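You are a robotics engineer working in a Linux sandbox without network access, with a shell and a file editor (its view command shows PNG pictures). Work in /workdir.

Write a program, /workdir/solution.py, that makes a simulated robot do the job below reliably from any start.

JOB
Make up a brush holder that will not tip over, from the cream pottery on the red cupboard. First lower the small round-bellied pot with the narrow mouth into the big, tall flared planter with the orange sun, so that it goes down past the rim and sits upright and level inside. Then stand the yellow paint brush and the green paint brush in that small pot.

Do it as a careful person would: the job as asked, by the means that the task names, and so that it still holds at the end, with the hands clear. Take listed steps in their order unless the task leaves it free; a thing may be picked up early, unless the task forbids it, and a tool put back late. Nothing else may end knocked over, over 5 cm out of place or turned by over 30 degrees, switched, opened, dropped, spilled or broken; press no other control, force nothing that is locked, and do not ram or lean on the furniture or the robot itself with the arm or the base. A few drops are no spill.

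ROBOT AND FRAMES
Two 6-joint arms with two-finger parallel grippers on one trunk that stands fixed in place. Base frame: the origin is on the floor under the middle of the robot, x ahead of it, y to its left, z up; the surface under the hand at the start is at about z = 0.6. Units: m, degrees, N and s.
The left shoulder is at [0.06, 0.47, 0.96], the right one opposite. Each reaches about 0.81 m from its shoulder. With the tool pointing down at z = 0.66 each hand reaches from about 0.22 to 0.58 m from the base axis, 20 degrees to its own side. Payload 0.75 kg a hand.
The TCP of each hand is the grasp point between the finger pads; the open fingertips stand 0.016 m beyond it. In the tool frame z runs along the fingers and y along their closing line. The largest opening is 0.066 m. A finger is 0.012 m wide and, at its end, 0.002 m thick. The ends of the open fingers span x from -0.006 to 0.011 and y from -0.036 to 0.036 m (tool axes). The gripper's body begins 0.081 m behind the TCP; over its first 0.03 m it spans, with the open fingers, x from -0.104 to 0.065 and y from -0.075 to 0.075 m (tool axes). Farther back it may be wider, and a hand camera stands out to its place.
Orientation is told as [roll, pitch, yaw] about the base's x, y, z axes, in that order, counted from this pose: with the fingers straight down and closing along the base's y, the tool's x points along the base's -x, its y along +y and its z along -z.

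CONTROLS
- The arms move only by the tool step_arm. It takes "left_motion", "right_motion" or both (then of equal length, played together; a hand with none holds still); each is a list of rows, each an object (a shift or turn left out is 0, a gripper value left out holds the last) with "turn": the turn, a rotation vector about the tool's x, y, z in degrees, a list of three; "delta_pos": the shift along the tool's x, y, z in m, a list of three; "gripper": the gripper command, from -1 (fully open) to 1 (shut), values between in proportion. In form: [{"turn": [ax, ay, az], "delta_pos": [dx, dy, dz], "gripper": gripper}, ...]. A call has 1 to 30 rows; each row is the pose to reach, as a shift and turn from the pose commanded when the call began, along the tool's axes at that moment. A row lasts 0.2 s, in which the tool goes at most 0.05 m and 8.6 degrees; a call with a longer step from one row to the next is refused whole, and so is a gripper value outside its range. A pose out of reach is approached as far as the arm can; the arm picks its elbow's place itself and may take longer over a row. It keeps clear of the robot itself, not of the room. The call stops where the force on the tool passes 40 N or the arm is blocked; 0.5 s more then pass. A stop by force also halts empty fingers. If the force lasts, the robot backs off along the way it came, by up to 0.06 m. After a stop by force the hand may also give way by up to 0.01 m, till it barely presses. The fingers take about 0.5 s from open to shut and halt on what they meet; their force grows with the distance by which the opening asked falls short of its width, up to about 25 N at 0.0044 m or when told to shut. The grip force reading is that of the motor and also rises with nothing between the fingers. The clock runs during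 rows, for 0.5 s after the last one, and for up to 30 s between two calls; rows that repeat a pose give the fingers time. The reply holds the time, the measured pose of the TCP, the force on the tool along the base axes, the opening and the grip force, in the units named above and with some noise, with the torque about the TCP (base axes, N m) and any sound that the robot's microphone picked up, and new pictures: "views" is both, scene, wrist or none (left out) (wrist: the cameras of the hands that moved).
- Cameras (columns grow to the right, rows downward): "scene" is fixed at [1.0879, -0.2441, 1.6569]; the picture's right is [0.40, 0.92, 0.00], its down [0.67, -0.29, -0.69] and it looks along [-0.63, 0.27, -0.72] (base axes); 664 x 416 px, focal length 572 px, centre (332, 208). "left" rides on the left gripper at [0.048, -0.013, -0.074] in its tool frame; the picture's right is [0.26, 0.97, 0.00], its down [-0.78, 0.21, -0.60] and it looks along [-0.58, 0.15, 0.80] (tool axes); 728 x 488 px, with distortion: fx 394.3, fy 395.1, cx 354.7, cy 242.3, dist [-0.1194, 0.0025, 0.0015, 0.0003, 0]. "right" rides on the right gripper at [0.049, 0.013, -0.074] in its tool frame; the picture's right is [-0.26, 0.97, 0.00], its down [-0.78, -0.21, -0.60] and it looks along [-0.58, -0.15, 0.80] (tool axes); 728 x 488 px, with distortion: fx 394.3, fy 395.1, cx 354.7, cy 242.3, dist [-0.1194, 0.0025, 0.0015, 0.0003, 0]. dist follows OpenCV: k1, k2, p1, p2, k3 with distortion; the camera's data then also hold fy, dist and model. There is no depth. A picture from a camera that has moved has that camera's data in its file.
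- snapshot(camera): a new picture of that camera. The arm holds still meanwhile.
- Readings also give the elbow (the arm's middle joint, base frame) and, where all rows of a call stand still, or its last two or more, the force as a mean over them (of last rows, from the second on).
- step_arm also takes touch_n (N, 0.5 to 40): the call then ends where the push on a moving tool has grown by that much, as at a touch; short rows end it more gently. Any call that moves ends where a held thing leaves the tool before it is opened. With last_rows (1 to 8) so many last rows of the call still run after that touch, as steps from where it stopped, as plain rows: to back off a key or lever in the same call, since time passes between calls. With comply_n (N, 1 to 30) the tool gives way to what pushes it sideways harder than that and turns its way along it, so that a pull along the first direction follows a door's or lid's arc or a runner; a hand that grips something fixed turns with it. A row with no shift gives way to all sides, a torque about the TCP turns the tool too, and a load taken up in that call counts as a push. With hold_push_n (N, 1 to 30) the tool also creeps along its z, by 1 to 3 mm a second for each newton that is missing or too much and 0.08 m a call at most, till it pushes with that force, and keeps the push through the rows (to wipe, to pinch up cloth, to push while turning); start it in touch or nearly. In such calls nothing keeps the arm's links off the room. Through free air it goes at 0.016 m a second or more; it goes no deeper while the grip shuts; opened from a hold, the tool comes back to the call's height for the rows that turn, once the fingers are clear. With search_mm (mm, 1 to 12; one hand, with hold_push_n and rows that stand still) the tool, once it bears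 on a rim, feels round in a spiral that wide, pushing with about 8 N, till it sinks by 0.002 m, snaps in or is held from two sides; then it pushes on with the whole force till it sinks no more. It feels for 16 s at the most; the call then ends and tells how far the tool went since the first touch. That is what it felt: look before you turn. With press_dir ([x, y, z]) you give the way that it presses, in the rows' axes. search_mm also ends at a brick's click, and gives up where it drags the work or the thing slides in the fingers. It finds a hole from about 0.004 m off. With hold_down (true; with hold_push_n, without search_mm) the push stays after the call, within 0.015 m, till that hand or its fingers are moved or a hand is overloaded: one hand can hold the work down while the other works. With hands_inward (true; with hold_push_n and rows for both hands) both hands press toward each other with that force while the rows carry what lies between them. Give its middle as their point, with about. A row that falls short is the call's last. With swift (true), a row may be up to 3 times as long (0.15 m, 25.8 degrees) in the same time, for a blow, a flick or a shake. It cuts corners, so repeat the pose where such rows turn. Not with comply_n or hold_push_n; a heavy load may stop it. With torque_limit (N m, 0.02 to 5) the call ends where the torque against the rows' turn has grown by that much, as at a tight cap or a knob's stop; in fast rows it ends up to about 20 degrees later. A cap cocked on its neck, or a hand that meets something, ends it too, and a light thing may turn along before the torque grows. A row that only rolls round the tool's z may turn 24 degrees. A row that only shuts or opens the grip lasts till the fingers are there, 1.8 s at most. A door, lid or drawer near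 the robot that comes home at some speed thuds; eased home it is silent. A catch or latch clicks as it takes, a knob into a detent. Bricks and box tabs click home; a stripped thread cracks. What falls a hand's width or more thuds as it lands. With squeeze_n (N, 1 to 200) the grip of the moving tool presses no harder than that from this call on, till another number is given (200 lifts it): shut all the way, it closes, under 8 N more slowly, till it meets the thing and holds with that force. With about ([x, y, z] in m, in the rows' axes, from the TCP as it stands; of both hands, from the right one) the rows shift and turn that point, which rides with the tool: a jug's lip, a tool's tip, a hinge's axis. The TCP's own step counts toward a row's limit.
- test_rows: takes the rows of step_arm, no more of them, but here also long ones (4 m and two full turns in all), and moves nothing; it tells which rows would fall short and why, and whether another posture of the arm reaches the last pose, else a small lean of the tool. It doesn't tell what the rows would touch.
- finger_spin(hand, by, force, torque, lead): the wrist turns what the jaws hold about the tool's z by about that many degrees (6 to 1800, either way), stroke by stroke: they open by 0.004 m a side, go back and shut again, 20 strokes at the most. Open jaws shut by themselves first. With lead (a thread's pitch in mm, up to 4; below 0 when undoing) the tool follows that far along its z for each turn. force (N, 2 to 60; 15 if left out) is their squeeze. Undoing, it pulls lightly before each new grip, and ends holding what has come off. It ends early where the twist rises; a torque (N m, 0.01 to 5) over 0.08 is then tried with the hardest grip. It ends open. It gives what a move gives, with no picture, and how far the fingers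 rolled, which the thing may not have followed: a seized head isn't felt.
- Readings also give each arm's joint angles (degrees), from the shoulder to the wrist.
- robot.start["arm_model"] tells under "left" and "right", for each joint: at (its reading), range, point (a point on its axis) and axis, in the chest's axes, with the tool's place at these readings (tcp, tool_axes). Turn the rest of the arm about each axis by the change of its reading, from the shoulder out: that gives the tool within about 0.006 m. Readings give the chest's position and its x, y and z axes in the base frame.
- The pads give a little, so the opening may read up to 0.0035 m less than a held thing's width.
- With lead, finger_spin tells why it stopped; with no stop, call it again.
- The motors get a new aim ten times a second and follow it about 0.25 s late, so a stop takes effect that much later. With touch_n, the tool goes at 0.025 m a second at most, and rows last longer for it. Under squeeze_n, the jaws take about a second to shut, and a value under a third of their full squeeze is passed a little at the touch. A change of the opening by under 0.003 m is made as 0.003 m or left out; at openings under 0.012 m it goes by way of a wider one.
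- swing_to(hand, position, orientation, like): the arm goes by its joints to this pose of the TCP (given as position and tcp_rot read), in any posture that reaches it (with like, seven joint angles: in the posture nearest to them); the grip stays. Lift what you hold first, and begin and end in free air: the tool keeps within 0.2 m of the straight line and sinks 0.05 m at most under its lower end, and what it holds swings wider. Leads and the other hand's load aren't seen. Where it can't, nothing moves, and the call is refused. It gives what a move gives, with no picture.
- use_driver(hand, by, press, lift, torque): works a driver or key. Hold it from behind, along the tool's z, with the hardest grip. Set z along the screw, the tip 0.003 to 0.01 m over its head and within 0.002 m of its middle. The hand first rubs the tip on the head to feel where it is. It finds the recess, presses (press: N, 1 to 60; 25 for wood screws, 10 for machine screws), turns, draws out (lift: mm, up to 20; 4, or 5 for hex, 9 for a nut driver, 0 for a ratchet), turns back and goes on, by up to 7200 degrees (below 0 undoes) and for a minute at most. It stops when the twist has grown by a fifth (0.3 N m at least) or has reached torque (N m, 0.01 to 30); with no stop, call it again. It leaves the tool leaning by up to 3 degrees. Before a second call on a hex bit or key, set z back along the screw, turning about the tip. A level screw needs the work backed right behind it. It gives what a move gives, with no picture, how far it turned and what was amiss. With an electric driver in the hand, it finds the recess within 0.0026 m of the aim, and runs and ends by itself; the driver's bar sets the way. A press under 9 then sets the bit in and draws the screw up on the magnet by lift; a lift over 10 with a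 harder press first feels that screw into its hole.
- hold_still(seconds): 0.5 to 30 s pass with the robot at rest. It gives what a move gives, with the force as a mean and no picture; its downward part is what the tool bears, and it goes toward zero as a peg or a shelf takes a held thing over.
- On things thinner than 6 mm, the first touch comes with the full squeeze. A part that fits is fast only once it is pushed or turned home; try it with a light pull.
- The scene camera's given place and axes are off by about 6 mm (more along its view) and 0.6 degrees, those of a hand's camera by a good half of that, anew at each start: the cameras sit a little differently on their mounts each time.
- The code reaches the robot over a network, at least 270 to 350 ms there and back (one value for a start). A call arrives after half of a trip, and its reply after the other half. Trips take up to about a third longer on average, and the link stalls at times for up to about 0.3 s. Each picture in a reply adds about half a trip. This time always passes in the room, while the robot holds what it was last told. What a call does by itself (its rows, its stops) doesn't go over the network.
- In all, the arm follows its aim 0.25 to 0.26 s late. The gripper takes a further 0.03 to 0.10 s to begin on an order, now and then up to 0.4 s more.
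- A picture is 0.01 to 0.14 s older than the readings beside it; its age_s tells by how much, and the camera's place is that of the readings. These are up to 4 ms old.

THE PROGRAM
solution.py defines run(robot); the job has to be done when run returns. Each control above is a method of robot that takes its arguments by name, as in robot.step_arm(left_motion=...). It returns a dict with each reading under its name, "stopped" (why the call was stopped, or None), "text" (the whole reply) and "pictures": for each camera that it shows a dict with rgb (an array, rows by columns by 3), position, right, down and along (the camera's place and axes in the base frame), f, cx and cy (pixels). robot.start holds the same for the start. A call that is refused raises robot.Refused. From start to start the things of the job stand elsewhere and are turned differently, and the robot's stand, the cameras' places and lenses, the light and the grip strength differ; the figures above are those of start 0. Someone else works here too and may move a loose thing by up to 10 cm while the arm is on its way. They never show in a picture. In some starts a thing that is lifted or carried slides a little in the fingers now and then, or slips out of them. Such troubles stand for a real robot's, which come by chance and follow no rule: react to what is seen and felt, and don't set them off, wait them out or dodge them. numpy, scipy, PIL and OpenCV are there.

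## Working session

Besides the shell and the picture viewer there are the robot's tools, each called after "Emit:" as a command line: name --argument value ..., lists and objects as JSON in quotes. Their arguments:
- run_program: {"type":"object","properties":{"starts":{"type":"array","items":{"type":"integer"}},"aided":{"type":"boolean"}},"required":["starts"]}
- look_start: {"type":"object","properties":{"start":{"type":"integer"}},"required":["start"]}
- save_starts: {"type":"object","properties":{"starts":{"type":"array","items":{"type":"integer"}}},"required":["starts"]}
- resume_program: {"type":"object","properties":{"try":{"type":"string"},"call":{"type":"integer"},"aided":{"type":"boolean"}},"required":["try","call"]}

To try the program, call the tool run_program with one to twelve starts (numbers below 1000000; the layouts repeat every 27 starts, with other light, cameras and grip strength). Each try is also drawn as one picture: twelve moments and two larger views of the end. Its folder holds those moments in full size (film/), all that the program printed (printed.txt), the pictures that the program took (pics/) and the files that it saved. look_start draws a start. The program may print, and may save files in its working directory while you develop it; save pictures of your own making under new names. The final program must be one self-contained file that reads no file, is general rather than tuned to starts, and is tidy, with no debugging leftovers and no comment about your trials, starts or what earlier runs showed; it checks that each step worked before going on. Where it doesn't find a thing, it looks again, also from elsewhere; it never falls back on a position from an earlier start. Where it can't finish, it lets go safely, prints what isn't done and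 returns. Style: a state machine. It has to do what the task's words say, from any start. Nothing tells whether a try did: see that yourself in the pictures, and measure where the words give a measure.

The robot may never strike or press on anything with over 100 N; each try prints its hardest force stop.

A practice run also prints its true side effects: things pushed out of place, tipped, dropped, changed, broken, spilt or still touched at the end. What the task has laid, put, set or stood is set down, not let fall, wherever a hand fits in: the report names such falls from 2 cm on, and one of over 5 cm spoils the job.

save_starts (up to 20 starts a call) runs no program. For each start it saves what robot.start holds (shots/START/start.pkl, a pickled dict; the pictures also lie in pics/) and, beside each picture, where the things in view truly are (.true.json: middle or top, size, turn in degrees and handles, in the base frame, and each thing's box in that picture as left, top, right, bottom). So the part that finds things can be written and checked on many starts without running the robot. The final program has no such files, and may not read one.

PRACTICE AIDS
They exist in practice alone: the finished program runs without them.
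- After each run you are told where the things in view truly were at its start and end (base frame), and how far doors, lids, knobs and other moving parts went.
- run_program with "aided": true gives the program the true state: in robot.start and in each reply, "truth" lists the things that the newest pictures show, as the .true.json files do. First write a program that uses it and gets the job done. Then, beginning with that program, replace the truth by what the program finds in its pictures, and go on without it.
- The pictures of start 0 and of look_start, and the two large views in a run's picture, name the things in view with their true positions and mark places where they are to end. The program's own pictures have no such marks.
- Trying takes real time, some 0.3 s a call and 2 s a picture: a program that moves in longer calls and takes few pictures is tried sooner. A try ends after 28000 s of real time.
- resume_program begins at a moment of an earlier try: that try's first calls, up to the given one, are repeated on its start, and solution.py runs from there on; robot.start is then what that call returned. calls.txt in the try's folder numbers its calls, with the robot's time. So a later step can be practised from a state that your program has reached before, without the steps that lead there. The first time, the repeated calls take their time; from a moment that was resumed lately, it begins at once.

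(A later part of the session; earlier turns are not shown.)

```bash
cd /workdir && cat src/c_things.py src/h_arm.py
```

```text
# ---------------------------------------------------------------- the things and how they look

TOP = 0.6                          # height of the cupboard's top
TOP_DEPTH = 0.40
SHELF_Z = (0.995, 1.021)           # the shelf begins above the top's back edge
WALL_GAP = 0.145                   # from the back edge to the wall
BEAM_FRONT, BEAM_Z, BEAM_SIDE = 0.183, (0.775, 0.833), 0.595
WALL, FLOOR = 0.005, 0.007         # thickness of the pottery
PINCH = np.array([0.003, 0, 0.013])    # where the fingertips hold a brush, in the tool frame
POT_MIDDLE = 0.041                 # height of the pot's middle, however it lies
REST_TILTS = (0, 70 * DEG, 100 * DEG)

# A feature is a set of points on a thing, each with the direction in which the picture is searched.
# `bend` tells how they move with the thing's shape terms. `respond` scores positions shifted by so
# many pixels, and `rough` does the same in a blurred picture, in units of the blur.
Feature = namedtuple("Feature", "points bend normal respond rough")


class Thing:
    """Something with a pose in the base frame or, while it is held, in a hand's frame."""

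    def __init__(self, name):
        self.name = name
        self.pose = None
        self.hand = None               # the hand that holds it
        self.inside = None             # the vessel that it stands in or leans on

    def __str__(self):
        return f"the {self.name}"

    @property
    def known(self):
        return self.pose is not None

    @property
    def on_top(self):
        return self.hand is None and self.inside is None


class Vessel(Thing):
    """Hand-made pottery: a body of revolution with a few harmonics of unknown phase on it."""

    LEVELS = np.array([0, .05, .12, .22, .35, .5, .65, .8, .92, .98, 1])
    AROUND = np.arange(48) * 2 * np.pi / 48

    def __init__(self, name, height, radii, foot_waves, lip_waves, rim_waves):
        super().__init__(name)
        self.height, self.radii = height / 1000, np.array(radii) / 1000
        self.zs, self.radius, self.mouth = self.LEVELS * self.height, self.radii.max(), self.radii[-1] - WALL
        t = np.r_[self.LEVELS, 1][:, None, None]
        radii, out = np.r_[self.radii, self.mouth][:, None, None], heading(self.AROUND)
        self.rings = radii * out + t * self.height * UP
        swell = ((1 - t) * self.harmonics(foot_waves) + t * self.harmonics(lip_waves)) / 100
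        self.bends = (radii * out)[..., None] * swell[:, :, None] \
            + UP[:, None] * (t * t * self.harmonics(rim_waves) / 1000)[:, :, None]
        self.gaps = self.gap_table()

    def harmonics(self, waves):
        columns = []
        for k, (a, b) in enumerate(np.reshape(waves, (4, 2)), 1):
            c, s = np.cos(k * self.AROUND), np.sin(k * self.AROUND)
            columns += [a * c + b * s, a * s - b * c]
        return np.stack(columns, -1)

    def gap_table(self):
        """Distance to the wall by radius (columns) and height (rows), in millimetre steps."""
        z = np.arange(0.002, self.height - 0.001, 0.001)
        wall = np.c_[np.interp(z, self.zs, self.radii) - WALL / 2, z]
        floor = [(r, FLOOR / 2) for r in np.arange(0, self.radii[0], 0.001)]
        free = np.ones((300, 200), "u1")
        for r, h in np.vstack([wall, floor]):
            free[int(round(1000 * h)) + 80, int(round(1000 * r))] = 0
        return cv2.distanceTransform(free, cv2.DIST_L2, cv2.DIST_MASK_PRECISE) / 1000 - 0.0035

    def gap(self, local):
        """Distance of points in the vessel's frame from its wall."""
        r, z = 1000 * np.hypot(local[..., 0], local[..., 1]), 1000 * local[..., 2] + 80
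        return self.gaps[np.clip(z + 0.5, 0, 299).astype(int), np.minimum(r + 0.5, 199).astype(int)]

    def spheres(self):
        ring = heading(np.arange(12) * np.pi / 6)
        levels = np.arange(0.012, self.height, 0.02)
        centres = [(np.interp(z, self.zs, self.radii) - 0.011) * ring + z * UP for z in levels]
        return np.vstack(centres), np.full(12 * len(levels), 0.012)

    def hides(self, local, eye, margin):
        """Whether the wall lies between the eye and points, all in the vessel's frame."""
        rise = eye[2] - local[:, 2:]
        t = (self.zs - local[:, 2:]) / np.where(np.abs(rise) < 1e-6, 1e-6, rise)
        r = length(local[:, None, :2] + t[..., None] * (eye[:2] - local[:, None, :2]))
        inside = (local[:, 2] < self.height) & (length(local[:, :2]) < np.interp(local[:, 2], self.zs, self.radii))
        crosses = (t > 0) & (t < 1) & (r < self.radii + margin)
        through_mouth = crosses[:, -1] & (r[:, -1] < self.mouth - margin) & (local[:, 2] > 0)
        return np.where(inside, ~through_mouth, crosses.any(1))

    def facing(self, seen):
        """The cosine of the angle at which a camera looks into the mouth, given poses in its frame."""
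        return -(unit(seen.p + self.height * seen.axis) * seen.axis).sum(-1)

    def outline(self, view, seen, waves, spacing=5):
        """Points along the silhouette, their shape terms and outward directions in the picture."""
        mesh, bends = self.rings[:-1].reshape(-1, 3), self.bends[:-1].reshape(-1, 3, 8)
        points = seen.apply(mesh + bends @ waves)
        flat = points[:, :2] / np.maximum(points[:, 2:], 0.01)
        a = cv2.convexHull(flat.astype("f4"), returnPoints=False)[:, 0]
        b = np.roll(a, -1)
        sides = length(flat[b] - flat[a]) * view.f[0]
        run = np.r_[0, np.cumsum(sides)]
        count = int(np.clip(run[-1] / spacing, 24, 140))
        t = (np.arange(count) + 0.5) / count * run[-1]
        i = np.searchsorted(run, t) - 1
        f = ((t - run[i]) / sides[i])[:, None]
        local = mesh[a[i]] * (1 - f) + mesh[b[i]] * f
        bend = bends[a[i]] * (1 - f[..., None]) + bends[b[i]] * f[..., None]
        return local, bend, ring_normals(view.pixels(seen.apply(local + bend @ waves)))

    def features(self, view, seen, waves):
        def silhouette(at, _):
            behind = at("red", 3.5) * at("red", 5) if self.hand is None else 1 - at("dark", 3.5)
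            return (at("light", -1) - at("light", 1)) * at("cream", -2.5) * behind / 40

        def lip(at, _):
            bright, dim = at("light", 1.2), at("light", -1.2)
            return 5 * (bright - dim) / (bright + 10) * (1 - at("dark", -3)) * (1 - at("red", -3)) * (1 - at("red", 2))

        def rough_silhouette(at, _):
            return at("cream", -1.5) * at("red", 1.5)

        found = [] if self.inside else [Feature(*self.outline(view, seen, waves), silhouette, rough_silhouette)]
        if self.name == "pot" and self.facing(seen) > 0.2:
            ring, bend = self.rings[-1], self.bends[-1]
            normals = ring_normals(view.pixels(seen.apply(ring + bend @ waves)))
            found.append(Feature(ring, bend, normals, lip, rough_lip))
        return found

    def probes(self, view, seen, waves):
        """Points that must show the vessel's colour, a little inside its silhouette."""
        local, bend, _ = self.outline(view, seen, waves, spacing=12)
        inset = 0.003 + 2 * seen.p[2] / view.f[0]
        local = local + bend @ waves
        return local + inset * unit(UP * self.height / 2 - local)

    def colour(self, view, u):
        return np.maximum(view.at("cream", u), view.at("blue", u) if self.name == "cup" else 0)


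def rough_lip(at, _):
    """The mouth is darker and warmer in colour than the rim around it."""
    bright, dim = at("light", 1.2), at("light", -1.2)
    contrast = 2 * (bright - dim) / (bright + 10) + 4 * (at("paint", -1.2) - at("paint", 1.2))
    return np.clip(contrast, -1, 1.5) * at("cream", -1.5)


def ring_normals(u):
    """Outward directions along closed curves in the picture."""
    normal = unit(np.roll(u, -1, -2) - np.roll(u, 1, -2))[..., ::-1] * [1, -1]
    return normal * np.sign(((u - u.mean(-2, keepdims=True)) * normal).sum((-2, -1), keepdims=True))


class Brush(Thing):
    """A paint brush; its z axis runs from the handle's end to the bristles."""

    LENGTH, HANDLE, FERRULE, RADIUS = 0.18, 0.129, 0.155, 0.004
    STATIONS = np.linspace(0.008, 0.122, 16)
    height = LENGTH

    def __str__(self):
        return f"the {self.name} brush"

    def thickness(self, s):
        return np.interp(s, [0, 0.10, self.HANDLE], [0.0023, 0.0042, 0.0038])

    def spheres(self):
        return np.linspace(0.003, self.LENGTH - 0.003, 16)[:, None] * UP, np.full(16, self.RADIUS)

    def gap(self, local):
        along = local[..., 2] - np.clip(local[..., 2], 0, self.LENGTH)
        return np.sqrt(local[..., 0] ** 2 + local[..., 1] ** 2 + along ** 2) - self.RADIUS

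    def features(self, view, seen, waves):
        tint = "paint" if self.on_top else self.name

        def across(at, scale):
            half = self.thickness(self.STATIONS)[:, None] * scale
            core = np.mean([at(tint, k * half) for k in np.linspace(-1, 1, 7)], 0)
            return 3 * (core - np.maximum(at(tint, -1.3 * half - 2), at(tint, 1.3 * half + 2)))

        def ends(at, scale):
            beyond = np.maximum(at("dark", 2 + 0.002 * scale), at("dark", 2 + 0.005 * scale))
            fall = at(tint, -1.5) - at(tint, 1.5)
            return 3 * fall * ramp(at(tint, -1.5) - 1.5 * at(tint, 3 + 0.004 * scale), 0, 0.1) * (1 - beyond)

        def rough_handle(at, scale):
            aside = 2 + 0.006 * scale
            ridge = 2 * at(self.name, 0) - at(self.name, -aside) - at(self.name, aside)
            return ridge / np.minimum(0.003 * scale, 1)

        def rough_ends(at, _):
            return 6 * (at(self.name, -1.5) - at(self.name, 1.5))

        def tangents(points):
            return unit(view.pixels(seen.apply(points + 0.001 * UP)) - view.pixels(seen.apply(points)))

        line, tips = self.STATIONS[:, None] * UP, np.array([0, self.HANDLE])[:, None] * UP
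        return [Feature(line, None, tangents(line)[:, ::-1] * [1, -1], across, rough_handle),
                Feature(tips, None, tangents(tips) * [[-1], [1]], ends, rough_ends)]

    def probes(self, view, seen, waves):
        return np.r_[self.STATIONS, np.linspace(0.138, 0.162, 5)][:, None] * UP

    def colour(self, view, u):
        return ramp(view.at("paint", u), 0.2, 0.35)


class Fingers(Thing):
    """A hand's own fingers, whose edges tell how its camera sits on the mount."""

    CORNERS = np.array([[13.7, 15.6, -14], [7.6, 0.4, 18], [-2.1, 0, 16.8], [-12.9, 2.9, -14]]) / 1000
    SIDES = (np.linspace(0.35, 0.95, 10), np.linspace(0.25, 0.75, 5), np.linspace(0.08, 0.95, 12))

    def __init__(self, hand):
        super().__init__(hand + " fingers")
        self.hand, self.pose = hand, Pose(np.zeros(3), np.eye(3))

    def corners(self, view, side):
        return (self.CORNERS + [0, view.readings[self.hand].width / 2, 0]) * [1, side, 1]

    def blot_out(self, view, seen):
        """Marks the fingers in their own camera's picture, where they hide things and may mirror the red top."""
        clear = np.ones(view.size[::-1], "u1")
        for side in (-1, 1):
            u = view.pixels(seen.apply(self.corners(view, side)))
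            u[[0, 3]] += 8 * (u[[0, 3]] - u[[1, 2]])
            cv2.fillPoly(clear, [np.round(u).astype("i4")], 0)
        for name in ("red", "bare", "ground"):
            view.maps[name] *= clear
        view.maps["from fingers"] = cv2.distanceTransform(clear, cv2.DIST_L2, 5)

    def features(self, view, seen, waves):
        def edge(at, _):
            return np.minimum((at("shade", 1.5) - at("shade", -1.5)) / 3, 1.5) * (at("shade", -2) < 8)

        def rough(at, _):
            return np.clip(at("shade", 1.5) - at("shade", -1.5), -2, 3) / 3

        points, normals = [], []
        for side in (-1, 1):
            corners = self.corners(view, side)
            for a, b, t in zip(corners, corners[1:], self.SIDES):
                points.append(a + t[:, None] * (b - a))
                along = unit(view.pixels(seen.apply(points[-1] + 0.01 * (b - a))) - view.pixels(seen.apply(points[-1])))
                normals.append(along[:, ::-1] * [-side, side])
        return [Feature(np.vstack(points), None, np.vstack(normals), edge, rough)]


def make_things():
    things = [
        Vessel("pot", 79.6, [30.1, 33.7, 38.3, 42.6, 45.9, 47.3, 47.2, 45.1, 41.9, 39.8, 39.0],
               [-2.8, -2.2, 1.6, 0.5, -0.6, 1.9, -0.9, 0.3], [-2.2, -0.2, -0.3, 2.8, 2.2, 0.8, -0.2, 0.1],
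               [-0.6, -0.2, -0.6, 0.5, -1.4, 1.4, 0.2, -0.2]),
        Vessel("planter", 109.6, [50.0, 50.9, 53.0, 54.9, 57.5, 60.4, 63.3, 66.2, 68.5, 69.6, 71.1],
               [1.2, 0.2, 0.0, -0.4, 0.5, 0.2, 0.1, 0.1], [-0.7, 0.6, 3.0, 0.0, -0.9, -2.6, -0.8, 0.3],
               [1.4, -0.5, 1.8, -0.2, -3.0, -2.0, 0.4, -0.2]),
        Vessel("bowl", 67.9, [33.6, 37.1, 41.6, 46.6, 52.5, 57.9, 61.4, 63.6, 64.9, 65.0, 65.1],
               [-2.8, 3.0, -2.3, 0.9, -0.4, 1.4, 1.5, 0.3], [-3.2, -0.6, 2.1, 2.9, 2.1, 0.2, -0.6, 0.1],
               [0.1, 0.3, -0.7, 0.2, -1.5, -1.3, 0.4, 0.0]),
        Vessel("cup", 65.7, [31.9, 32.1, 32.7, 33.9, 35.3, 37.1, 38.8, 40.6, 41.9, 43.2, 43.4],
               [-3.9, -0.1, 2.1, -1.0, -0.9, 0.0, 0.1, -0.3], [-5.4, 0.6, 2.3, -3.3, 1.4, 1.1, -2.1, -0.6],
               [-1.2, 0.2, -1.6, -0.5, -1.6, 0.2, 1.2, 0.3]),
        Brush("yellow"), Brush("green")]
    return {thing.name: thing for thing in things}


# ---------------------------------------------------------------- moving an arm

LIGHT_SQUEEZE, FULL_SQUEEZE = 7, 200
FIRM_GRIP = 16                     # a grip force below this is not the fingers' full strength


class Setback(Exception):
    """A step did not go as planned."""


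class Arm:
    """Moves one arm along joint paths and makes up for the lag that friction leaves in its joints."""

    def __init__(self, robot, world, hand):
        self.robot, self.world, self.hand = robot, world, hand
        self.command = world.readings[hand].q
        self.way = np.zeros(6)              # the way that each joint last went
        self.learned = np.zeros((2, 6))     # further lag when going up and going down
        self.grip_force = 0

    @property
    def width(self):
        return self.world.readings[self.hand].width

    @property
    def tool(self):
        return self.world.tool(self.hand)

    def lag(self, q, way):
        """The reading less the command, once the joints have come to rest after going these ways."""
        reach = length((forward(self.hand, q)[1] - SHOULDER[self.hand])[:2])
        rising = np.array([-0.12, -0.3, -0.7, -0.15, 0.55, -0.1]) * DEG + self.learned[0]
        falling = np.array([0.14, 0.2 + 3.2 * reach, 0.1, 0.1, 0.8, 0.25]) * DEG + self.learned[1]
        return np.where(way > 0, rising, np.where(way < 0, falling, 0))

    def send(self, commands, width=None, **options):
        """Plays rows through these joint commands, with one opening or a run of them; returns the last reply."""
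        gaps = [] if width is None else np.atleast_1d(width)
        commands = commands + commands[-1:] * (len(gaps) - len(commands))
        for first in range(0, len(commands), 30):
            batch = np.array(commands[first:first + 30])
            steps = tool_at(self.hand, self.command).inv() @ tool_at(self.hand, batch)
            rows = [{"delta_pos": p.tolist(), "turn": turn.tolist()} for p, turn in zip(steps.p, rotvec(steps.R) / DEG)]
            for row, gap in zip(rows, gaps[first:]):
                row["gripper"] = float(np.clip(1 - 2 * gap / FULL_OPEN, -1, 1))
            try:
                reply = self.robot.step_arm(**{self.hand + "_motion": rows}, **options)
            except self.robot.Refused as refusal:
                raise Setback(f"a move was refused ({refusal})")
            self.note(reply)
            self.command = batch[-1]
            if reply["stopped"] or "as far as the arm can" in reply["text"]:
                self.resync()
            if reply["stopped"]:
                raise Setback(f"the {self.hand} arm {reply['stopped']}")
        return reply

    def note(self, reply):
        self.grip_force = reply[self.hand + "_grip_force"]
        for hand in HANDS:
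            self.world.note_reading(hand, read_arm(hand, reply))

    def resync(self):
        """Rows count from the commanded pose; where that is not known, sets it to where the arm is."""
        reading = self.world.readings[self.hand]
        self.command, self.way = reading.q - [0, 0.4 * DEG, 0, 0, 0, 0], np.zeros(6)
        pose = tool_at(self.hand, self.command)
        angles = Rotation.from_matrix(pose.R @ DOWN_POSE).as_euler("xyz", degrees=True)
        try:
            self.note(self.robot.swing_to(hand=self.hand, position=pose.p.tolist(), orientation=angles.tolist(),
                                          like=list(reading.angles)))
        except self.robot.Refused:
            self.command = reading.q

    def rest(self, width=None, rows=1, **options):
        return self.send([self.command] * rows, width, **options)

    def shut(self):
        """Closes the fingers in small steps, so that they do not jolt what they touch."""
        self.rest(np.r_[np.arange(self.width - 0.006, 0.007, -0.006), 0, 0])
        self.firm_up()

    def scoop(self, goal):
        """Shuts slanted fingers on the top: the hand sinks so that the lower tip stays down, and they touch lightly."""
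        self.line(goal, 0.0015, np.linspace(self.width, 0.012, 6)[1:], free=False)
        self.rest(0, rows=6, squeeze_n=LIGHT_SQUEEZE)
        self.rest(0, rows=3, squeeze_n=FULL_SQUEEZE)

    def firm_up(self):
        """Fingers that have halted with little force press harder only on a fresh order to shut."""
        if self.grip_force < FIRM_GRIP and self.width > 0.004:
            self.rest([0.004, 0.004, 0, 0, 0, 0], squeeze_n=FULL_SQUEEZE)

    def follow(self, legs, step=0.04, width=None, free=True, **options):
        """Goes through legs of true joint vectors, `step` metres a row, with a short halt after each."""
        start = here = self.world.readings[self.hand].q
        last, commands, travel = self.command, [], np.zeros(6)
        for leg in legs:
            corners = [last]
            for there in self.world.motor_joints(self.hand, np.array(leg)):
                change = there - here
                way = np.where(np.abs(change) > 0.06 * DEG, np.sign(change), self.way)
                travel = np.where(way == self.way, travel, 0) + np.abs(change)
                corners += [here - self.lag(here, way), there - self.lag(there, way)]
                here, self.way = there, way
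            corners = list(np.minimum(corners, Q_STOP))
            fine = np.vstack([np.linspace(a, b, int(np.abs(b - a).max() / (0.3 * DEG)) + 2)[:-1]
                              for a, b in zip(corners, corners[1:])] + corners[-1:])
            tools = tool_at(self.hand, fine)
            turns = length(rotvec((tools[:-1].inv() @ tools[1:]).R))
            need = np.maximum(length(np.diff(tools.p, axis=0)) / step, turns / min(7 * DEG, 5 * step))
            clock = np.r_[0, np.cumsum(np.maximum(need, np.abs(np.diff(fine, axis=0)).max(1) / (9 * DEG)) + 1e-9)]
            ticks = np.linspace(0, clock[-1], int(clock[-1]) + 2)[1:]
            last = corners[-1]
            commands += list(np.stack([np.interp(ticks, clock, column) for column in fine.T], -1)) + [last]
        self.send(commands, width, **options)
        if free:
            q = self.world.readings[self.hand].q
            surprise = np.clip(q - here, -2 * DEG, 2 * DEG) * np.where(travel > 0.5 * DEG, 0.8, 0.5)
            self.learned += surprise * np.where([self.way >= 0, self.way <= 0], 1, 0.4)

    def line(self, goal, step=0.015, width=None, free=True, **options):
        """Goes straight to a true tool pose."""
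        start = self.tool
        count = int(length(goal.p - start.p) / 0.015 + length(rotvec(goal.R @ start.R.T)) / (5 * DEG)) + 1
        q = inverse(self.hand, start.toward(goal, np.arange(1, count + 1) / count))
        here = self.world.joints(self.hand)
        slack = Space(self.world, self.hand, other_arm=False).slack
        allowed = np.minimum(slack(here), 0) - np.array([10, 2, 10, 15, 7, 5]) * DEG
        if not (slack(q) > allowed).all() or np.abs(np.diff(np.vstack([here, q]), axis=0)).max() > 40 * DEG:
            raise Setback(f"a straight move is out of the {self.hand} arm's reach")
        self.follow([q], step, width, free, **options)

    def trim(self, goal, within=0.0035):
        """Closes what is left of the gap to a true tool pose."""
        for _ in range(2):
            if length(goal.p - self.tool.p) + 0.06 * length(rotvec(goal.R @ self.tool.R.T)) < within:
                return
            self.line(goal)

    def travel(self, goal, width=None, load=None):
        """Goes through free air to a true joint vector; tells whether there was a path."""
        space = Space(self.world, self.hand)
        path = space.path(self.world.joints(self.hand), goal, max(self.width, width or 0), load)
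        if path is not None:
            self.follow([[q] for q in path], 0.02 if load else 0.04, width)
        return path is not None
```

```bash
cd /workdir && cat src/e_find.py
```

```text
# ---------------------------------------------------------------- finding things

def edge_scores(view, camera, angle, offsets, blur):
    """How well a picture shows the red ending at the top's two long edges, for each distance of the back one."""
    normal, along = heading(angle), np.arange(-0.8, 0.8, 0.01)[:, None] * heading(angle + np.pi / 2)
    behind = np.maximum(camera.p @ normal - offsets + 0.005, 0)       # from behind, the shelf hides the edge
    ends = offsets - behind * (SHELF_Z[1] - TOP) / (camera.p[2] - SHELF_Z[1]) - 0.005 * (behind > 0)

    def edge(distances, outward):
        ahead = camera.inv().apply(distances[:, None, None] * normal + along + TOP * UP)
        u, beyond = view.pixels(ahead), view.pixels(ahead + 0.05 * outward @ camera.R)
        sideways = unit(np.gradient(u, axis=1))[..., ::-1] * [1, -1]
        at = view.across(u, sideways * np.sign(((beyond - u) * sideways).sum(-1, keepdims=True)), blur)
        fall = ramp(at("glow", -1.3) - at("glow", 1.3), 0.08, 0.5) * at("red", -2.5) * (1 - 0.6 * at("dark", 2.5))
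        shown = view.shows(u, 8) & (ahead[..., 2] > 0.05)
        return (fall * shown).sum(1), (ramp(view.at("glow", beyond), 0.55, 0.8) * shown).sum(1)

    back, more_red = edge(ends, normal)
    return back - 0.5 * more_red + 0.6 * edge(offsets - TOP_DEPTH, -normal)[0]


def find_back(world, view):
    """Keeps two sight lines to where the top ends at the back, if no picture has shown that better."""
    camera = world.camera(view)
    angles, offsets = np.arange(-70, 70.1, 1) * DEG, np.arange(0.35, 0.8, 0.004)
    for blur in (2, 0):
        scores = np.array([edge_scores(view, camera, angle, offsets, blur) for angle in angles])
        i, j = np.unravel_index(scores.argmax(), scores.shape)
        angle, offset = angles[i], offsets[j]
        angles, offsets = angle + np.arange(-2, 2.1, 0.2) * DEG, offset + np.arange(-0.02, 0.021, 0.001)
    if scores.max() > (world.back_seen[0] if world.back_seen else 20):
        normal, along = heading(angle), np.outer([-0.3, 0.3], heading(angle + np.pi / 2))
        shelf = (offset - 0.005) * normal + SHELF_Z[1] * UP
        middle = shelf if (camera.p - shelf) @ normal > 0 else offset * normal + TOP * UP
        world.back_seen = scores.max(), view, camera.inv().apply(middle + along)


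def back_edge(camera, sights):
    """Normal and distance of the top's back edge; a camera behind it sees the red end at the shelf."""
    rays = sights @ camera.R.T
    a, b = camera.p + rays * (TOP - camera.p[2]) / rays[:, 2:]
    normal = unit(np.cross(b - a, UP))
    behind = max((camera.p - a) @ normal, 0)
    return normal, a @ normal + behind * (SHELF_Z[1] - TOP) / (camera.p[2] - TOP) + 0.005 * (behind > 0)


def vessel_scores(view, seen, vessel):
    """How well the vessel's silhouette fits the picture in each of these poses in the camera's frame."""
    ways = heading(np.arange(32) * np.pi / 16)[:, :2]
    ahead = seen.apply(vessel.rings[:11:2, ::2].reshape(-1, 3))
    u = view.pixels(ahead)
    centre = u.mean(1, keepdims=True)
    support = ((u - centre) @ ways.T).max(1)
    radius = (support[:, None] / np.maximum(ways @ ways.T, 1e-3)).min(2)[..., None]
    slack = 1.2 + 0.003 * view.f[0] / np.maximum(ahead[:, :, 2:].mean(1, keepdims=True), 0.03)
    inner, outer, middle = (centre + r * ways for r in (radius - slack, radius + slack, radius / 2))
    cream, beyond = view.at("cream", inner), view.at("red", outer)
    warm_in, warm_out = view.at("paint", inner, 1), view.at("paint", outer, 1, outside=1)
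    paler = ramp(warm_in - 1.5 * warm_out, 0, 0.05) * (1 - view.at("dark", outer))
    score = cream * np.maximum(beyond, 0.6 * paler) - 0.3 * cream * view.at("cream", outer) * (1 - paler)
    score = (score - 1.5 * view.at("red", inner) - view.at("red", middle)).mean(1)
    blue = view.at("blue", middle).mean(1)
    return score + (ramp(blue, 0.05, 0.25) - 0.8 if vessel.name == "cup" else -2 * blue)


def attitudes(tipped_too):
    """Poses of a vessel that rests on the top close to the origin."""
    offsets = np.arange(-4, 5, 2) / 1000
    x, y, angle, lean = grid(offsets, offsets, [0], [0])
    if tipped_too:
        more = grid(2 * offsets, 2 * offsets, np.arange(0, 360, 30) * DEG, [REST_TILTS[1]])
        x, y, angle, lean = np.hstack([[x, y, angle, lean], more])
    return fallen(np.c_[x, y], angle, lean)


def find_vessels(world, view, wanted):
    """Poses for those of the wanted vessels that the picture shows standing on the top."""
    camera = world.camera(view)
    into, spots = camera.inv(), top_points(0.006).reshape(-1, 3)
    spots = spots[world.inset(spots) > 0.01]
    spots = spots[into.apply(spots)[:, 2] > 0.1]
    options = []
    for vessel in wanted:
        nearby = attitudes(vessel.name == "pot" and world.upset)
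        u = view.pixels(into.apply(spots[:, None] + vessel.rings[5, ::6] * [0.8, 0.8, 1]))
        likely = spots[(vessel.colour(view, u).mean(1) > 0.35) & (view.at("red", u).mean(1) < 0.2)]
        scores = vessel_scores(view, into @ Pose(likely, np.eye(3)), vessel) if len(likely) else np.zeros(0)
        while len(scores) and scores.max() > 0.1:
            spot = likely[scores.argmax()]
            poses = nearby.shifted(spot * [1, 1, 0])
            fine = vessel_scores(view, into @ poses, vessel)
            options.append((fine.max(), vessel, spot, poses[fine.argmax()]))
            scores[length(likely - spot) < 0.04] = 0
    taken = [(v, world.middle(v)) for v in world.vessels() if v not in wanted]
    found = {}
    for score, vessel, spot, pose in sorted(options, key=lambda option: -option[0]):
        clear = all(length((spot - p)[:2]) > 0.7 * (vessel.radius + other.radius) for other, p in taken)
        if score > 0.42 and vessel not in found and clear:
            found[vessel] = pose
            taken.append((vessel, spot))
    return found


def mistaken_vessels(world, view):
    """The empty vessels that the picture shows elsewhere, or in whose place it shows another."""
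    free = [t for t in world.things.values() if isinstance(t, Vessel) and t.on_top and not world.contents(t)]
    found = find_vessels(world, view, free).items()
    return [vessel for vessel in free if vessel.known and any(
        (other is vessel) != (length((pose.p - world.middle(vessel))[:2]) < 0.05) for other, pose in found)]


def pot_scores(world, view, poses, blur):
    """How well a picture shows the pot's silhouette and mouth in each of these poses; `blur` is in metres."""
    pot, camera = world.things["pot"], world.camera(view)
    seen, ways = camera.inv() @ poses, heading(np.arange(24) * np.pi / 12)[:, :2]
    if seen.p[:, 2].min() < 0.06:
        return np.zeros(poses.shape)
    blur = max(round(blur * view.f[0] / seen.p[:, 2].mean()), 1)
    u = view.pixels(seen.apply(pot.rings[[0, 2, 4, 6, 8, 10], ::2].reshape(-1, 3)))
    at = view.across(np.take_along_axis(u, (u @ ways.T).argmax(1)[..., None], 1), ways, blur)
    silhouette = at("cream", -1.5) * (at("red", 1.5) - 0.2 * at("cream", 1.5)) - at("red", -1.5)
    u = view.pixels(seen.apply(pot.rings[-1, ::2]))
    at = view.across(u, ring_normals(u), blur)
    lip = np.minimum(rough_lip(at, None), 0.6) - 0.2 * at("cream", -1.5)
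    return silhouette.mean(1) + ramp(pot.facing(seen), 0.1, 0.3) * lip.mean(1)


def find_attitude(world, views, spot):
    """The pose of the pot on the top near this spot, upright or on its side, that fits the pictures best."""
    random, found = world.random, []
    for lean in REST_TILTS:
        spread = np.r_[0.012, 0.012, 2.0 * (lean > 0)]
        guesses = np.r_[spot[:2], 0] + spread * random.standard_normal((600 if lean else 200, 3))
        for blur, shrink in ((0.003, 0.3), (0.002, 0.15), (0.0012, 0.08)):
            poses = fallen(guesses[:, :2], guesses[:, 2], lean)
            scores = sum(pot_scores(world, view, poses, blur) for view in views)
            guesses = np.repeat(guesses[np.argsort(-scores)[:12]], 25, 0)
            guesses += shrink * spread * [1, 1, 0.4] * random.standard_normal(guesses.shape)
        found.append((scores.max() - 0.03 * len(views) * (lean > 0), poses[scores.argmax()]))
    return max(found, key=lambda pair: pair[0])


def find_nested(world, view):
    """The pose of the pot if the picture shows its mouth inside the planter, or None."""
    pot, planter, camera = world.things["pot"], world.things["planter"], world.camera(view)
    into, random, middle = camera.inv(), world.random, 0.042
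    centre = world.where(planter).p + (FLOOR + middle) * UP
    if not view.shows(view.pixels(into.apply(centre[None] + 0.04 * UP)), 20)[0] or into.apply(centre[None])[0, 2] < 0.1:
        return None
    scale = view.f[0] / length(centre - camera.p)
    spread = np.r_[0.004, 0.004, 0.002, 0.3, 0.3, 0]
    guesses = random.standard_normal((3000, 6)) * spread * random.uniform(0.1, 1.5, (3000, 1))
    for blur in np.round(np.maximum(scale * np.array([0.002, 0.0015, 0.001]), 1)):
        poses = Pose(centre + guesses[:, :3], rot(guesses[:, 3:])) @ Pose(-middle * UP, np.eye(3))
        ring = poses.apply(pot.rings[-1, ::2])
        u = view.pixels(into.apply(ring))
        score = rough_lip(view.across(u, unit(u - u.mean(1, keepdims=True)), blur), None)
        order = np.argsort(-score.sum(1))[:60]
        plain = ~world.hidden(ring[order].reshape(-1, 3), camera.p, view, but=pot).reshape(len(order), -1)
        score = (np.minimum(score[order], 0.6) * plain).mean(1) - 0.1 * length(guesses[order, 3:])
        best = poses[order[score.argmax()]]
        guesses = np.repeat(guesses[order[np.argsort(-score)[:10]]], 80, 0)
        guesses += random.standard_normal(guesses.shape) * spread * np.r_[[0.25] * 3, [0.12] * 3]
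    return best if score.max() > 0.36 else None


def find_lying(world, view, brush):
    """The pose of a brush that the picture shows lying on the top, or None."""
    camera = world.camera(view)
    into, points = camera.inv(), top_points(0.002, TOP + Brush.RADIUS)
    ahead = into.apply(points)
    u = view.pixels(ahead)
    paint = view.at("paint", u).astype("f4")
    ridge = cv2.morphologyEx(paint, cv2.MORPH_TOPHAT, np.ones((11, 11), "u1"))
    ground = cv2.blur(view.at("ground", u).astype("f4"), (13, 13))
    mask = (ridge > 0.2) & (paint > 0.3) & (ground > 0.2) & (ahead[..., 2] > 0.03) & (world.inset(points) > -0.03)
    count, labels = cv2.connectedComponents(cv2.dilate(mask.astype("u1"), np.ones((3, 3), "u1")))
    s = np.arange(-0.02, 0.2, 0.004)
    handle, head = (s > 0.002) & (s < Brush.HANDLE - 0.002), (s > Brush.HANDLE + 0.002) & (s < Brush.LENGTH - 0.008)
    outside = (s < -0.002) | (s > Brush.LENGTH + 0.002)
    best = 14, None
    for label in range(1, count):
        member = mask & (labels == label)
        part = points[member]
        if len(part) < 12 or (np.mean(view.at("green", u[member]) > 0.25) > 0.1) != (brush.name == "green"):
            continue
        scale = view.f[0] / ahead[member][:, 2].mean()
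        if np.percentile(view.at("vivid", u[member]), 80) < min(0.25 + 0.0003 * scale, 0.55):
            continue
        centre = part.mean(0)
        line = np.linalg.svd(part - centre, full_matrices=False)[2][0]
        for way in (line, -line):
            starts = centre - np.arange(0, Brush.HANDLE, 0.002)[:, None] * way
            trace = starts[:, None] + s[:, None] * way
            on, left, right = (view.pixels(into.apply(trace + k * np.cross(UP, way))) for k in (0, 0.012, -0.012))
            plain = ~world.hidden(trace.reshape(-1, 3), camera.p, view).reshape(trace.shape[:2]) & view.shows(on)
            colour = ramp(view.at("paint", on) - np.maximum(view.at("paint", left), view.at("paint", right)), 0.1, 0.3)
            red = view.at("red", on) * (1 - colour)
            flanked = np.minimum(view.at("red", left), view.at("red", right))
            score = handle * (colour - red) + head * (0.6 * flanked * (1 - red) - 0.3 * red - 1.5 * colour) \
                + outside * (0.3 * red - colour)
            score = (score * plain).sum(1)
            if score.max() > best[0]:
                best = score.max(), lying(starts[score.argmax()] + way * Brush.LENGTH / 2, bearing(way))
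    return best[1]


def brush_scores(world, view, brush, poses, hidden_too=False):
    """How well the picture shows a brush's handle and bristles, and no more of them, in each of these poses."""
    s = np.r_[np.linspace(6, 124, 20), -20, -12, -5, 135, 142, 149, 160, 166, 172, 186, 193] / 1000
    handle_weights, bristle_weights = np.repeat([1, -1, -2, 0], [20, 3, 3, 5]), np.repeat([0, 1.5, -2], [26, 3, 2])
    points = poses.apply(s[:, None] * UP)
    ahead = view.fitted.inv().apply(points)
    u = view.pixels(ahead)
    at = view.across(u, unit(u[:, 19:20] - u[:, :1])[..., ::-1] * [1, -1])
    core, aside = at(brush.name, 0), 2 + 1.7 * brush.thickness(s) * view.f[0] / np.maximum(ahead[..., 2], 0.03)
    handle = ramp(core - np.maximum(at(brush.name, aside), at(brush.name, -aside)), 0.015, 0.08) * ramp(core, 0.35, 0.5)
    bristles = ramp(np.minimum(at("shade", aside), at("shade", -aside)) - at("shade", 0), 0.5, 1.5)
    if not hidden_too:
        handle[:, :20] *= ~world.hidden(points[:, :20].reshape(-1, 3), view.fitted.p, view, margin=0).reshape(-1, 20)
    spread_out = np.minimum(length(u[:, 19] - u[:, 0]) / (5 * aside[:, :20].mean(1)), 1)
    return spread_out * (handle @ handle_weights + bristles @ bristle_weights) / 22


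def standing_poses(world):
    """Poses of a brush with its foot in the pot and leaning on its rim."""
    pot = world.things["pot"]
    x, y, toward = grid(*[np.arange(-0.032, 0.033, 0.004)] * 2, np.arange(0, 360, 4) * DEG)
    foot = np.c_[x, y, FLOOR + 0.001 + np.maximum(np.hypot(x, y) - 0.026, 0)]
    axis = unit((pot.mouth - Brush.RADIUS) * heading(toward) + pot.height * UP - foot)
    return (world.where(pot) @ pointing(foot, axis))[np.hypot(x, y) < 0.034]


def stray_poses(world, views, brush, vessel):
    """Likely poses of a brush anywhere about a vessel, from the places in which the pictures agree on its colour."""
    random, side, votes = world.random, np.arange(-0.15, 0.15, 0.003), 0
    points = world.where(vessel).p + np.stack(grid(side, side, np.arange(0.003, 0.19, 0.003)), -1)
    for view in views:
        size = 9 if view.camera == "scene" else 27
        ridge = cv2.morphologyEx(view.maps[brush.name], cv2.MORPH_TOPHAT, np.ones((size, size), "u1"))
        u = view.pixels(view.fitted.inv().apply(points))
        votes += ramp(sample(ridge, u), 0.08, 0.25) * ramp(view.at(brush.name, u), 0.35, 0.55)
    a, b = points[random.choice(np.argsort(-votes)[:400], (2, 4000))]
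    axis = unit(a - b + 1e-6)
    middle = a + axis * random.uniform(-0.06, 0.06, (len(a), 1))
    for spread in (1, 0.6, 0.3, 0.15):
        poses = pointing(middle - axis * Brush.HANDLE / 2, axis)
        best = np.repeat(np.argsort(-sum(brush_scores(world, view, brush, poses, True) for view in views))[:20], 50)
        shift, slide, turn = spread * random.standard_normal((3, len(best), 3))
        middle, axis = middle[best] + 0.003 * shift + 0.012 * slide[:, :1] * axis[best], unit(axis[best] + 0.06 * turn)
    return poses


def stands_in_pot(world, pose):
    pot = world.things["pot"]
    local = world.where(pot).inv() @ pose
    crossing = local.p + local.axis * (pot.height - local.p[2]) / max(local.axis[2], 0.1)
    return local.axis[2] > 0.6 and local.p[2] < 0.03 and max(length(local.p[:2]), length(crossing[:2])) < pot.radii[-1]


def locate_brush(world, views, brush, vessel):
    """Finds a brush in the pot or astray at a vessel; returns how many of the pictures show it."""
    def fit(poses):
        poses = poses[np.argsort(-sum(brush_scores(world, view, brush, poses, True) for view in views))[:200]]
        scores = np.array([brush_scores(world, view, brush, poses) for view in views])
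        best = scores.sum(0).argmax()
        return poses[best], np.sort(scores[:, best])[::-1]

    pot, pose, scores = world.things["pot"], None, np.zeros(2)
    if pot.inside is vessel:
        pose, scores = fit(standing_poses(world))
    if sum(view.camera != "scene" for view in views) > 1:
        stray, better = fit(stray_poses(world, views, brush, vessel))
        if better[1] > 0.4 and better.sum() > 1.25 * scores.sum():
            pose, scores = stray, better
    if scores[0] < 0.55 and scores.sum() < 0.9:
        return 0
    if max(pose.p[2], (pose.p + Brush.LENGTH * pose.axis)[2]) < TOP + 0.016:
        world.put_on_top(brush, pose, 0.004)
    else:
        world.put_inside(brush, pose, pot if pot.inside is vessel and stands_in_pot(world, pose) else vessel)
    for view in views:
        world.update(view, [brush])
    return max((scores > 0.3).sum(), 1)


def held_scores(world, view, brush, poses):
    """How well a picture shows the handle of a held brush, its two ends and, from close by, the bristles' point."""
    window = np.array([-7, -4, -2.5, -1, 1, 2.5, 4, 7]) / 1000
    s = np.r_[np.linspace(0.002, 0.127, 28), window, brush.HANDLE + window, brush.LENGTH + window,
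              np.linspace(0.158, 0.17, 4)]
    shaft, foot, neck, point, tuft = np.split(np.arange(len(s)), [28, 36, 44, 52])
    seen, radii, onset = world.camera(view).inv() @ poses, brush.thickness(s), np.sign(window) / len(window)
    to_camera = (seen.R @ unit(seen.inv().p * [1, 1, 0])[..., None])[:, None, :, 0]
    ahead = seen.apply(s[:, None] * UP) + (radii * (np.abs(s - brush.HANDLE) < 0.02))[:, None] * to_camera
    u, scale = view.pixels(ahead), view.f[0] / np.maximum(ahead[..., 2], 0.03)
    at = view.across(u, unit(u[:, shaft[-1:]] - u[:, :1])[..., ::-1] * [1, -1])
    aside = 2 + (1.7 * radii + 0.001) * scale
    core = np.max([at(brush.name, k * scale) for k in (-0.001, 0, 0.001)], 0)
    handle = ramp(core - np.maximum(at(brush.name, aside), at(brush.name, -aside)), 0.015, 0.08) * ramp(core, 0.35, 0.5)
    in_plain_view = 1 - at("dark", 0)[:, foot[window < 0]].max(1)
    scores = 1.5 * handle[:, shaft].mean(1) + in_plain_view * (handle[:, foot] @ onset) - handle[:, neck] @ onset
    if view.camera != brush.hand:
        return scores
    darkest = np.min([at("shade", k * scale) for k in (-0.001, 0, 0.001)], 0)
    bristles = ramp(np.minimum(at("shade", aside), at("shade", -aside)) - darkest, 0.5, 1.5)
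    return scores + 0.3 * bristles[:, tuft].mean(1) - bristles[:, point] @ onset


def follow_swivel(world, views, brush):
    """Finds a held brush anew if it has swivelled between the pads farther than the filter can follow."""
    pose = world.local(brush)
    turn, slide, across = grid(np.arange(-30, 31, 2) * DEG, np.arange(-9, 10) * 0.002, np.arange(-5, 6) * 0.002)
    R, station = axis_rot(1, np.arctan2(pose.axis[0], pose.axis[2]) + turn), (PINCH - pose.p) @ pose.axis + slide
    poses = Pose(PINCH + across[:, None] * R[..., 0] - station[:, None] * R[..., 2], R)
    scores = sum(held_scores(world, view, brush, world.tool(brush.hand) @ poses) for view in views)
    scores -= 0.1 * (turn / (15 * DEG)) ** 2 + 0.04 * (slide / 0.01) ** 2 + 0.04 * (across / 0.006) ** 2
    if scores.max() > scores[np.abs(turn) < 5 * DEG].max() + 0.26:
        world.put(brush, poses[scores.argmax()], [0.002, 0.0005, 0.002], np.array([1, 2, 1]) * DEG, brush.hand,
                  pivot=PINCH)


def is_misread(world, view, brush):
    """Whether a lying brush goes on beyond what is taken for its handle's end, or has paint for a ferrule."""
    points = np.array([(0, y, s) for y in (0, -0.01, 0.01) for s in np.linspace(-0.008, -0.022, 5)])
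    u, ok, _ = world.visible(view, brush, points)
    red, left, right = view.at("red", u).reshape(3, -1)
    overshoot = np.mean(ok[:5] * (1 - red) * (1 - view.at("dark", u[:5])) * left * right)
    u, ok, _ = world.visible(view, brush, np.linspace(0.138, 0.15, 3)[:, None] * UP)
    return overshoot > 0.7 or np.mean(ok * brush.colour(view, u)) > 0.85


def is_other_brush(world, view, brush):
    """Whether a hand's camera, which tells the colours better than the scene's, shows the other one's paint."""
    u, ok, _ = world.visible(view, brush, brush.STATIONS[:, None] * UP)
    foreign = view.at("vivid", u) - 2 * view.at(brush.name, u) > 0.3
    return view.camera != "scene" and np.mean(ok & foreign) > 0.4


def has_gone(world, view, thing):
    """Whether the picture shows the bare top where the thing should be, or not the brush that it was taken for."""
    colour, bare, _ = world.evidence(view, thing)
    mistaken = isinstance(thing, Brush) and (is_misread(world, view, thing) or is_other_brush(world, view, thing))
    return mistaken or bare > 0.12 and bare > 0.2 * colour


def blot_out_arms(world, view):
    """Keeps the arms, which may mirror the red top, from being taken for bare top."""
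    into = world.camera(view).inv()
    for hand, reading in view.readings.items():
        centres, radii = arm_spheres(hand, reading.q + world.x[world.at[hand, "joints"]], reading.width + 0.018)
        ahead = into.apply(centres)
        drawn = (ahead[:, 2] > radii) & (np.arange(len(radii)) >= FINGER_SPHERES // 2)
        for u, size in zip(view.pixels(ahead[drawn]), 1.2 * view.f[0] * radii[drawn] / ahead[drawn, 2]):
            cv2.circle(view.maps["bare"], (round(u[0]), round(u[1])), round(size), 0, -1)


def observe(world, view):
    """Takes in a picture: refines what is known, drops what has gone and finds what is missing."""
    things, pot, planter = world.things.values(), world.things["pot"], world.things["planter"]
    if view.camera != "scene":
        fingers = world.fingers[view.camera]
        world.redraw(view.camera, 0.1)
        if view.readings[view.camera].width > 0.02:
            world.update(view, [fingers])
        fingers.blot_out(view, world.camera(view).inv() @ world.where(fingers, view))
    blot_out_arms(world, view)
    if world.back_seen is None:
        find_back(world, view)
    if world.back_seen:
        world.back = back_edge(world.camera(world.back_seen[1]), world.back_seen[2])
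    before, doubtful, fresh = (world.x.copy(), world.P.copy()), [], {}

    def fit():
        world.x, world.P = before[0].copy(), before[1].copy()
        for thing in doubtful:
            world.loosen(thing, [0.005, 0.005, 0])
        for thing, (pose, vessel) in fresh.items():
            world.forget(thing)
            if vessel:
                world.put_inside(thing, pose, vessel)
            else:
                world.put_on_top(thing, pose, 0.01)
        return world.update(view, [t for t in things if t.known])

    def adopt(poses, vessel=None):
        poses = {thing: (pose, vessel) for thing, pose in poses.items() if pose is not None}
        fresh.update(poses)
        return fit() if poses else matched

    matched = fit()
    gone = [t for t in things if t.known and t.on_top and has_gone(world, view, t)]
    if gone == [planter]:
        doubtful += gone + world.contents(planter)
        matched = fit()
        gone = [planter] if has_gone(world, view, planter) else []
    if planter in gone:
        world.lost_at = world.where(planter).p
    if gone:
        for thing in gone + [t for vessel in gone for t in world.contents(vessel)]:
            world.forget(thing)
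        matched = fit()
    if world.back is not None:
        matched = adopt(find_vessels(world, view, [t for t in things if isinstance(t, Vessel) and not t.known]))
        if planter.known and not pot.known:
            matched = adopt({pot: find_nested(world, view)}, planter)
        matched = adopt({t: find_lying(world, view, t) for t in things if isinstance(t, Brush) and not t.known})
    view.fitted, view.matched = world.camera(view), matched
    world.bare &= all(thing.known for thing in gone)
    ahead = view.fitted.inv().apply(CELLS)
    if view.camera == "scene" or view.matches() > 40:
        world.bare |= (view.at("bare", view.pixels(ahead), 2) > 0.95) & (ahead[..., 2] > 0.05)
```

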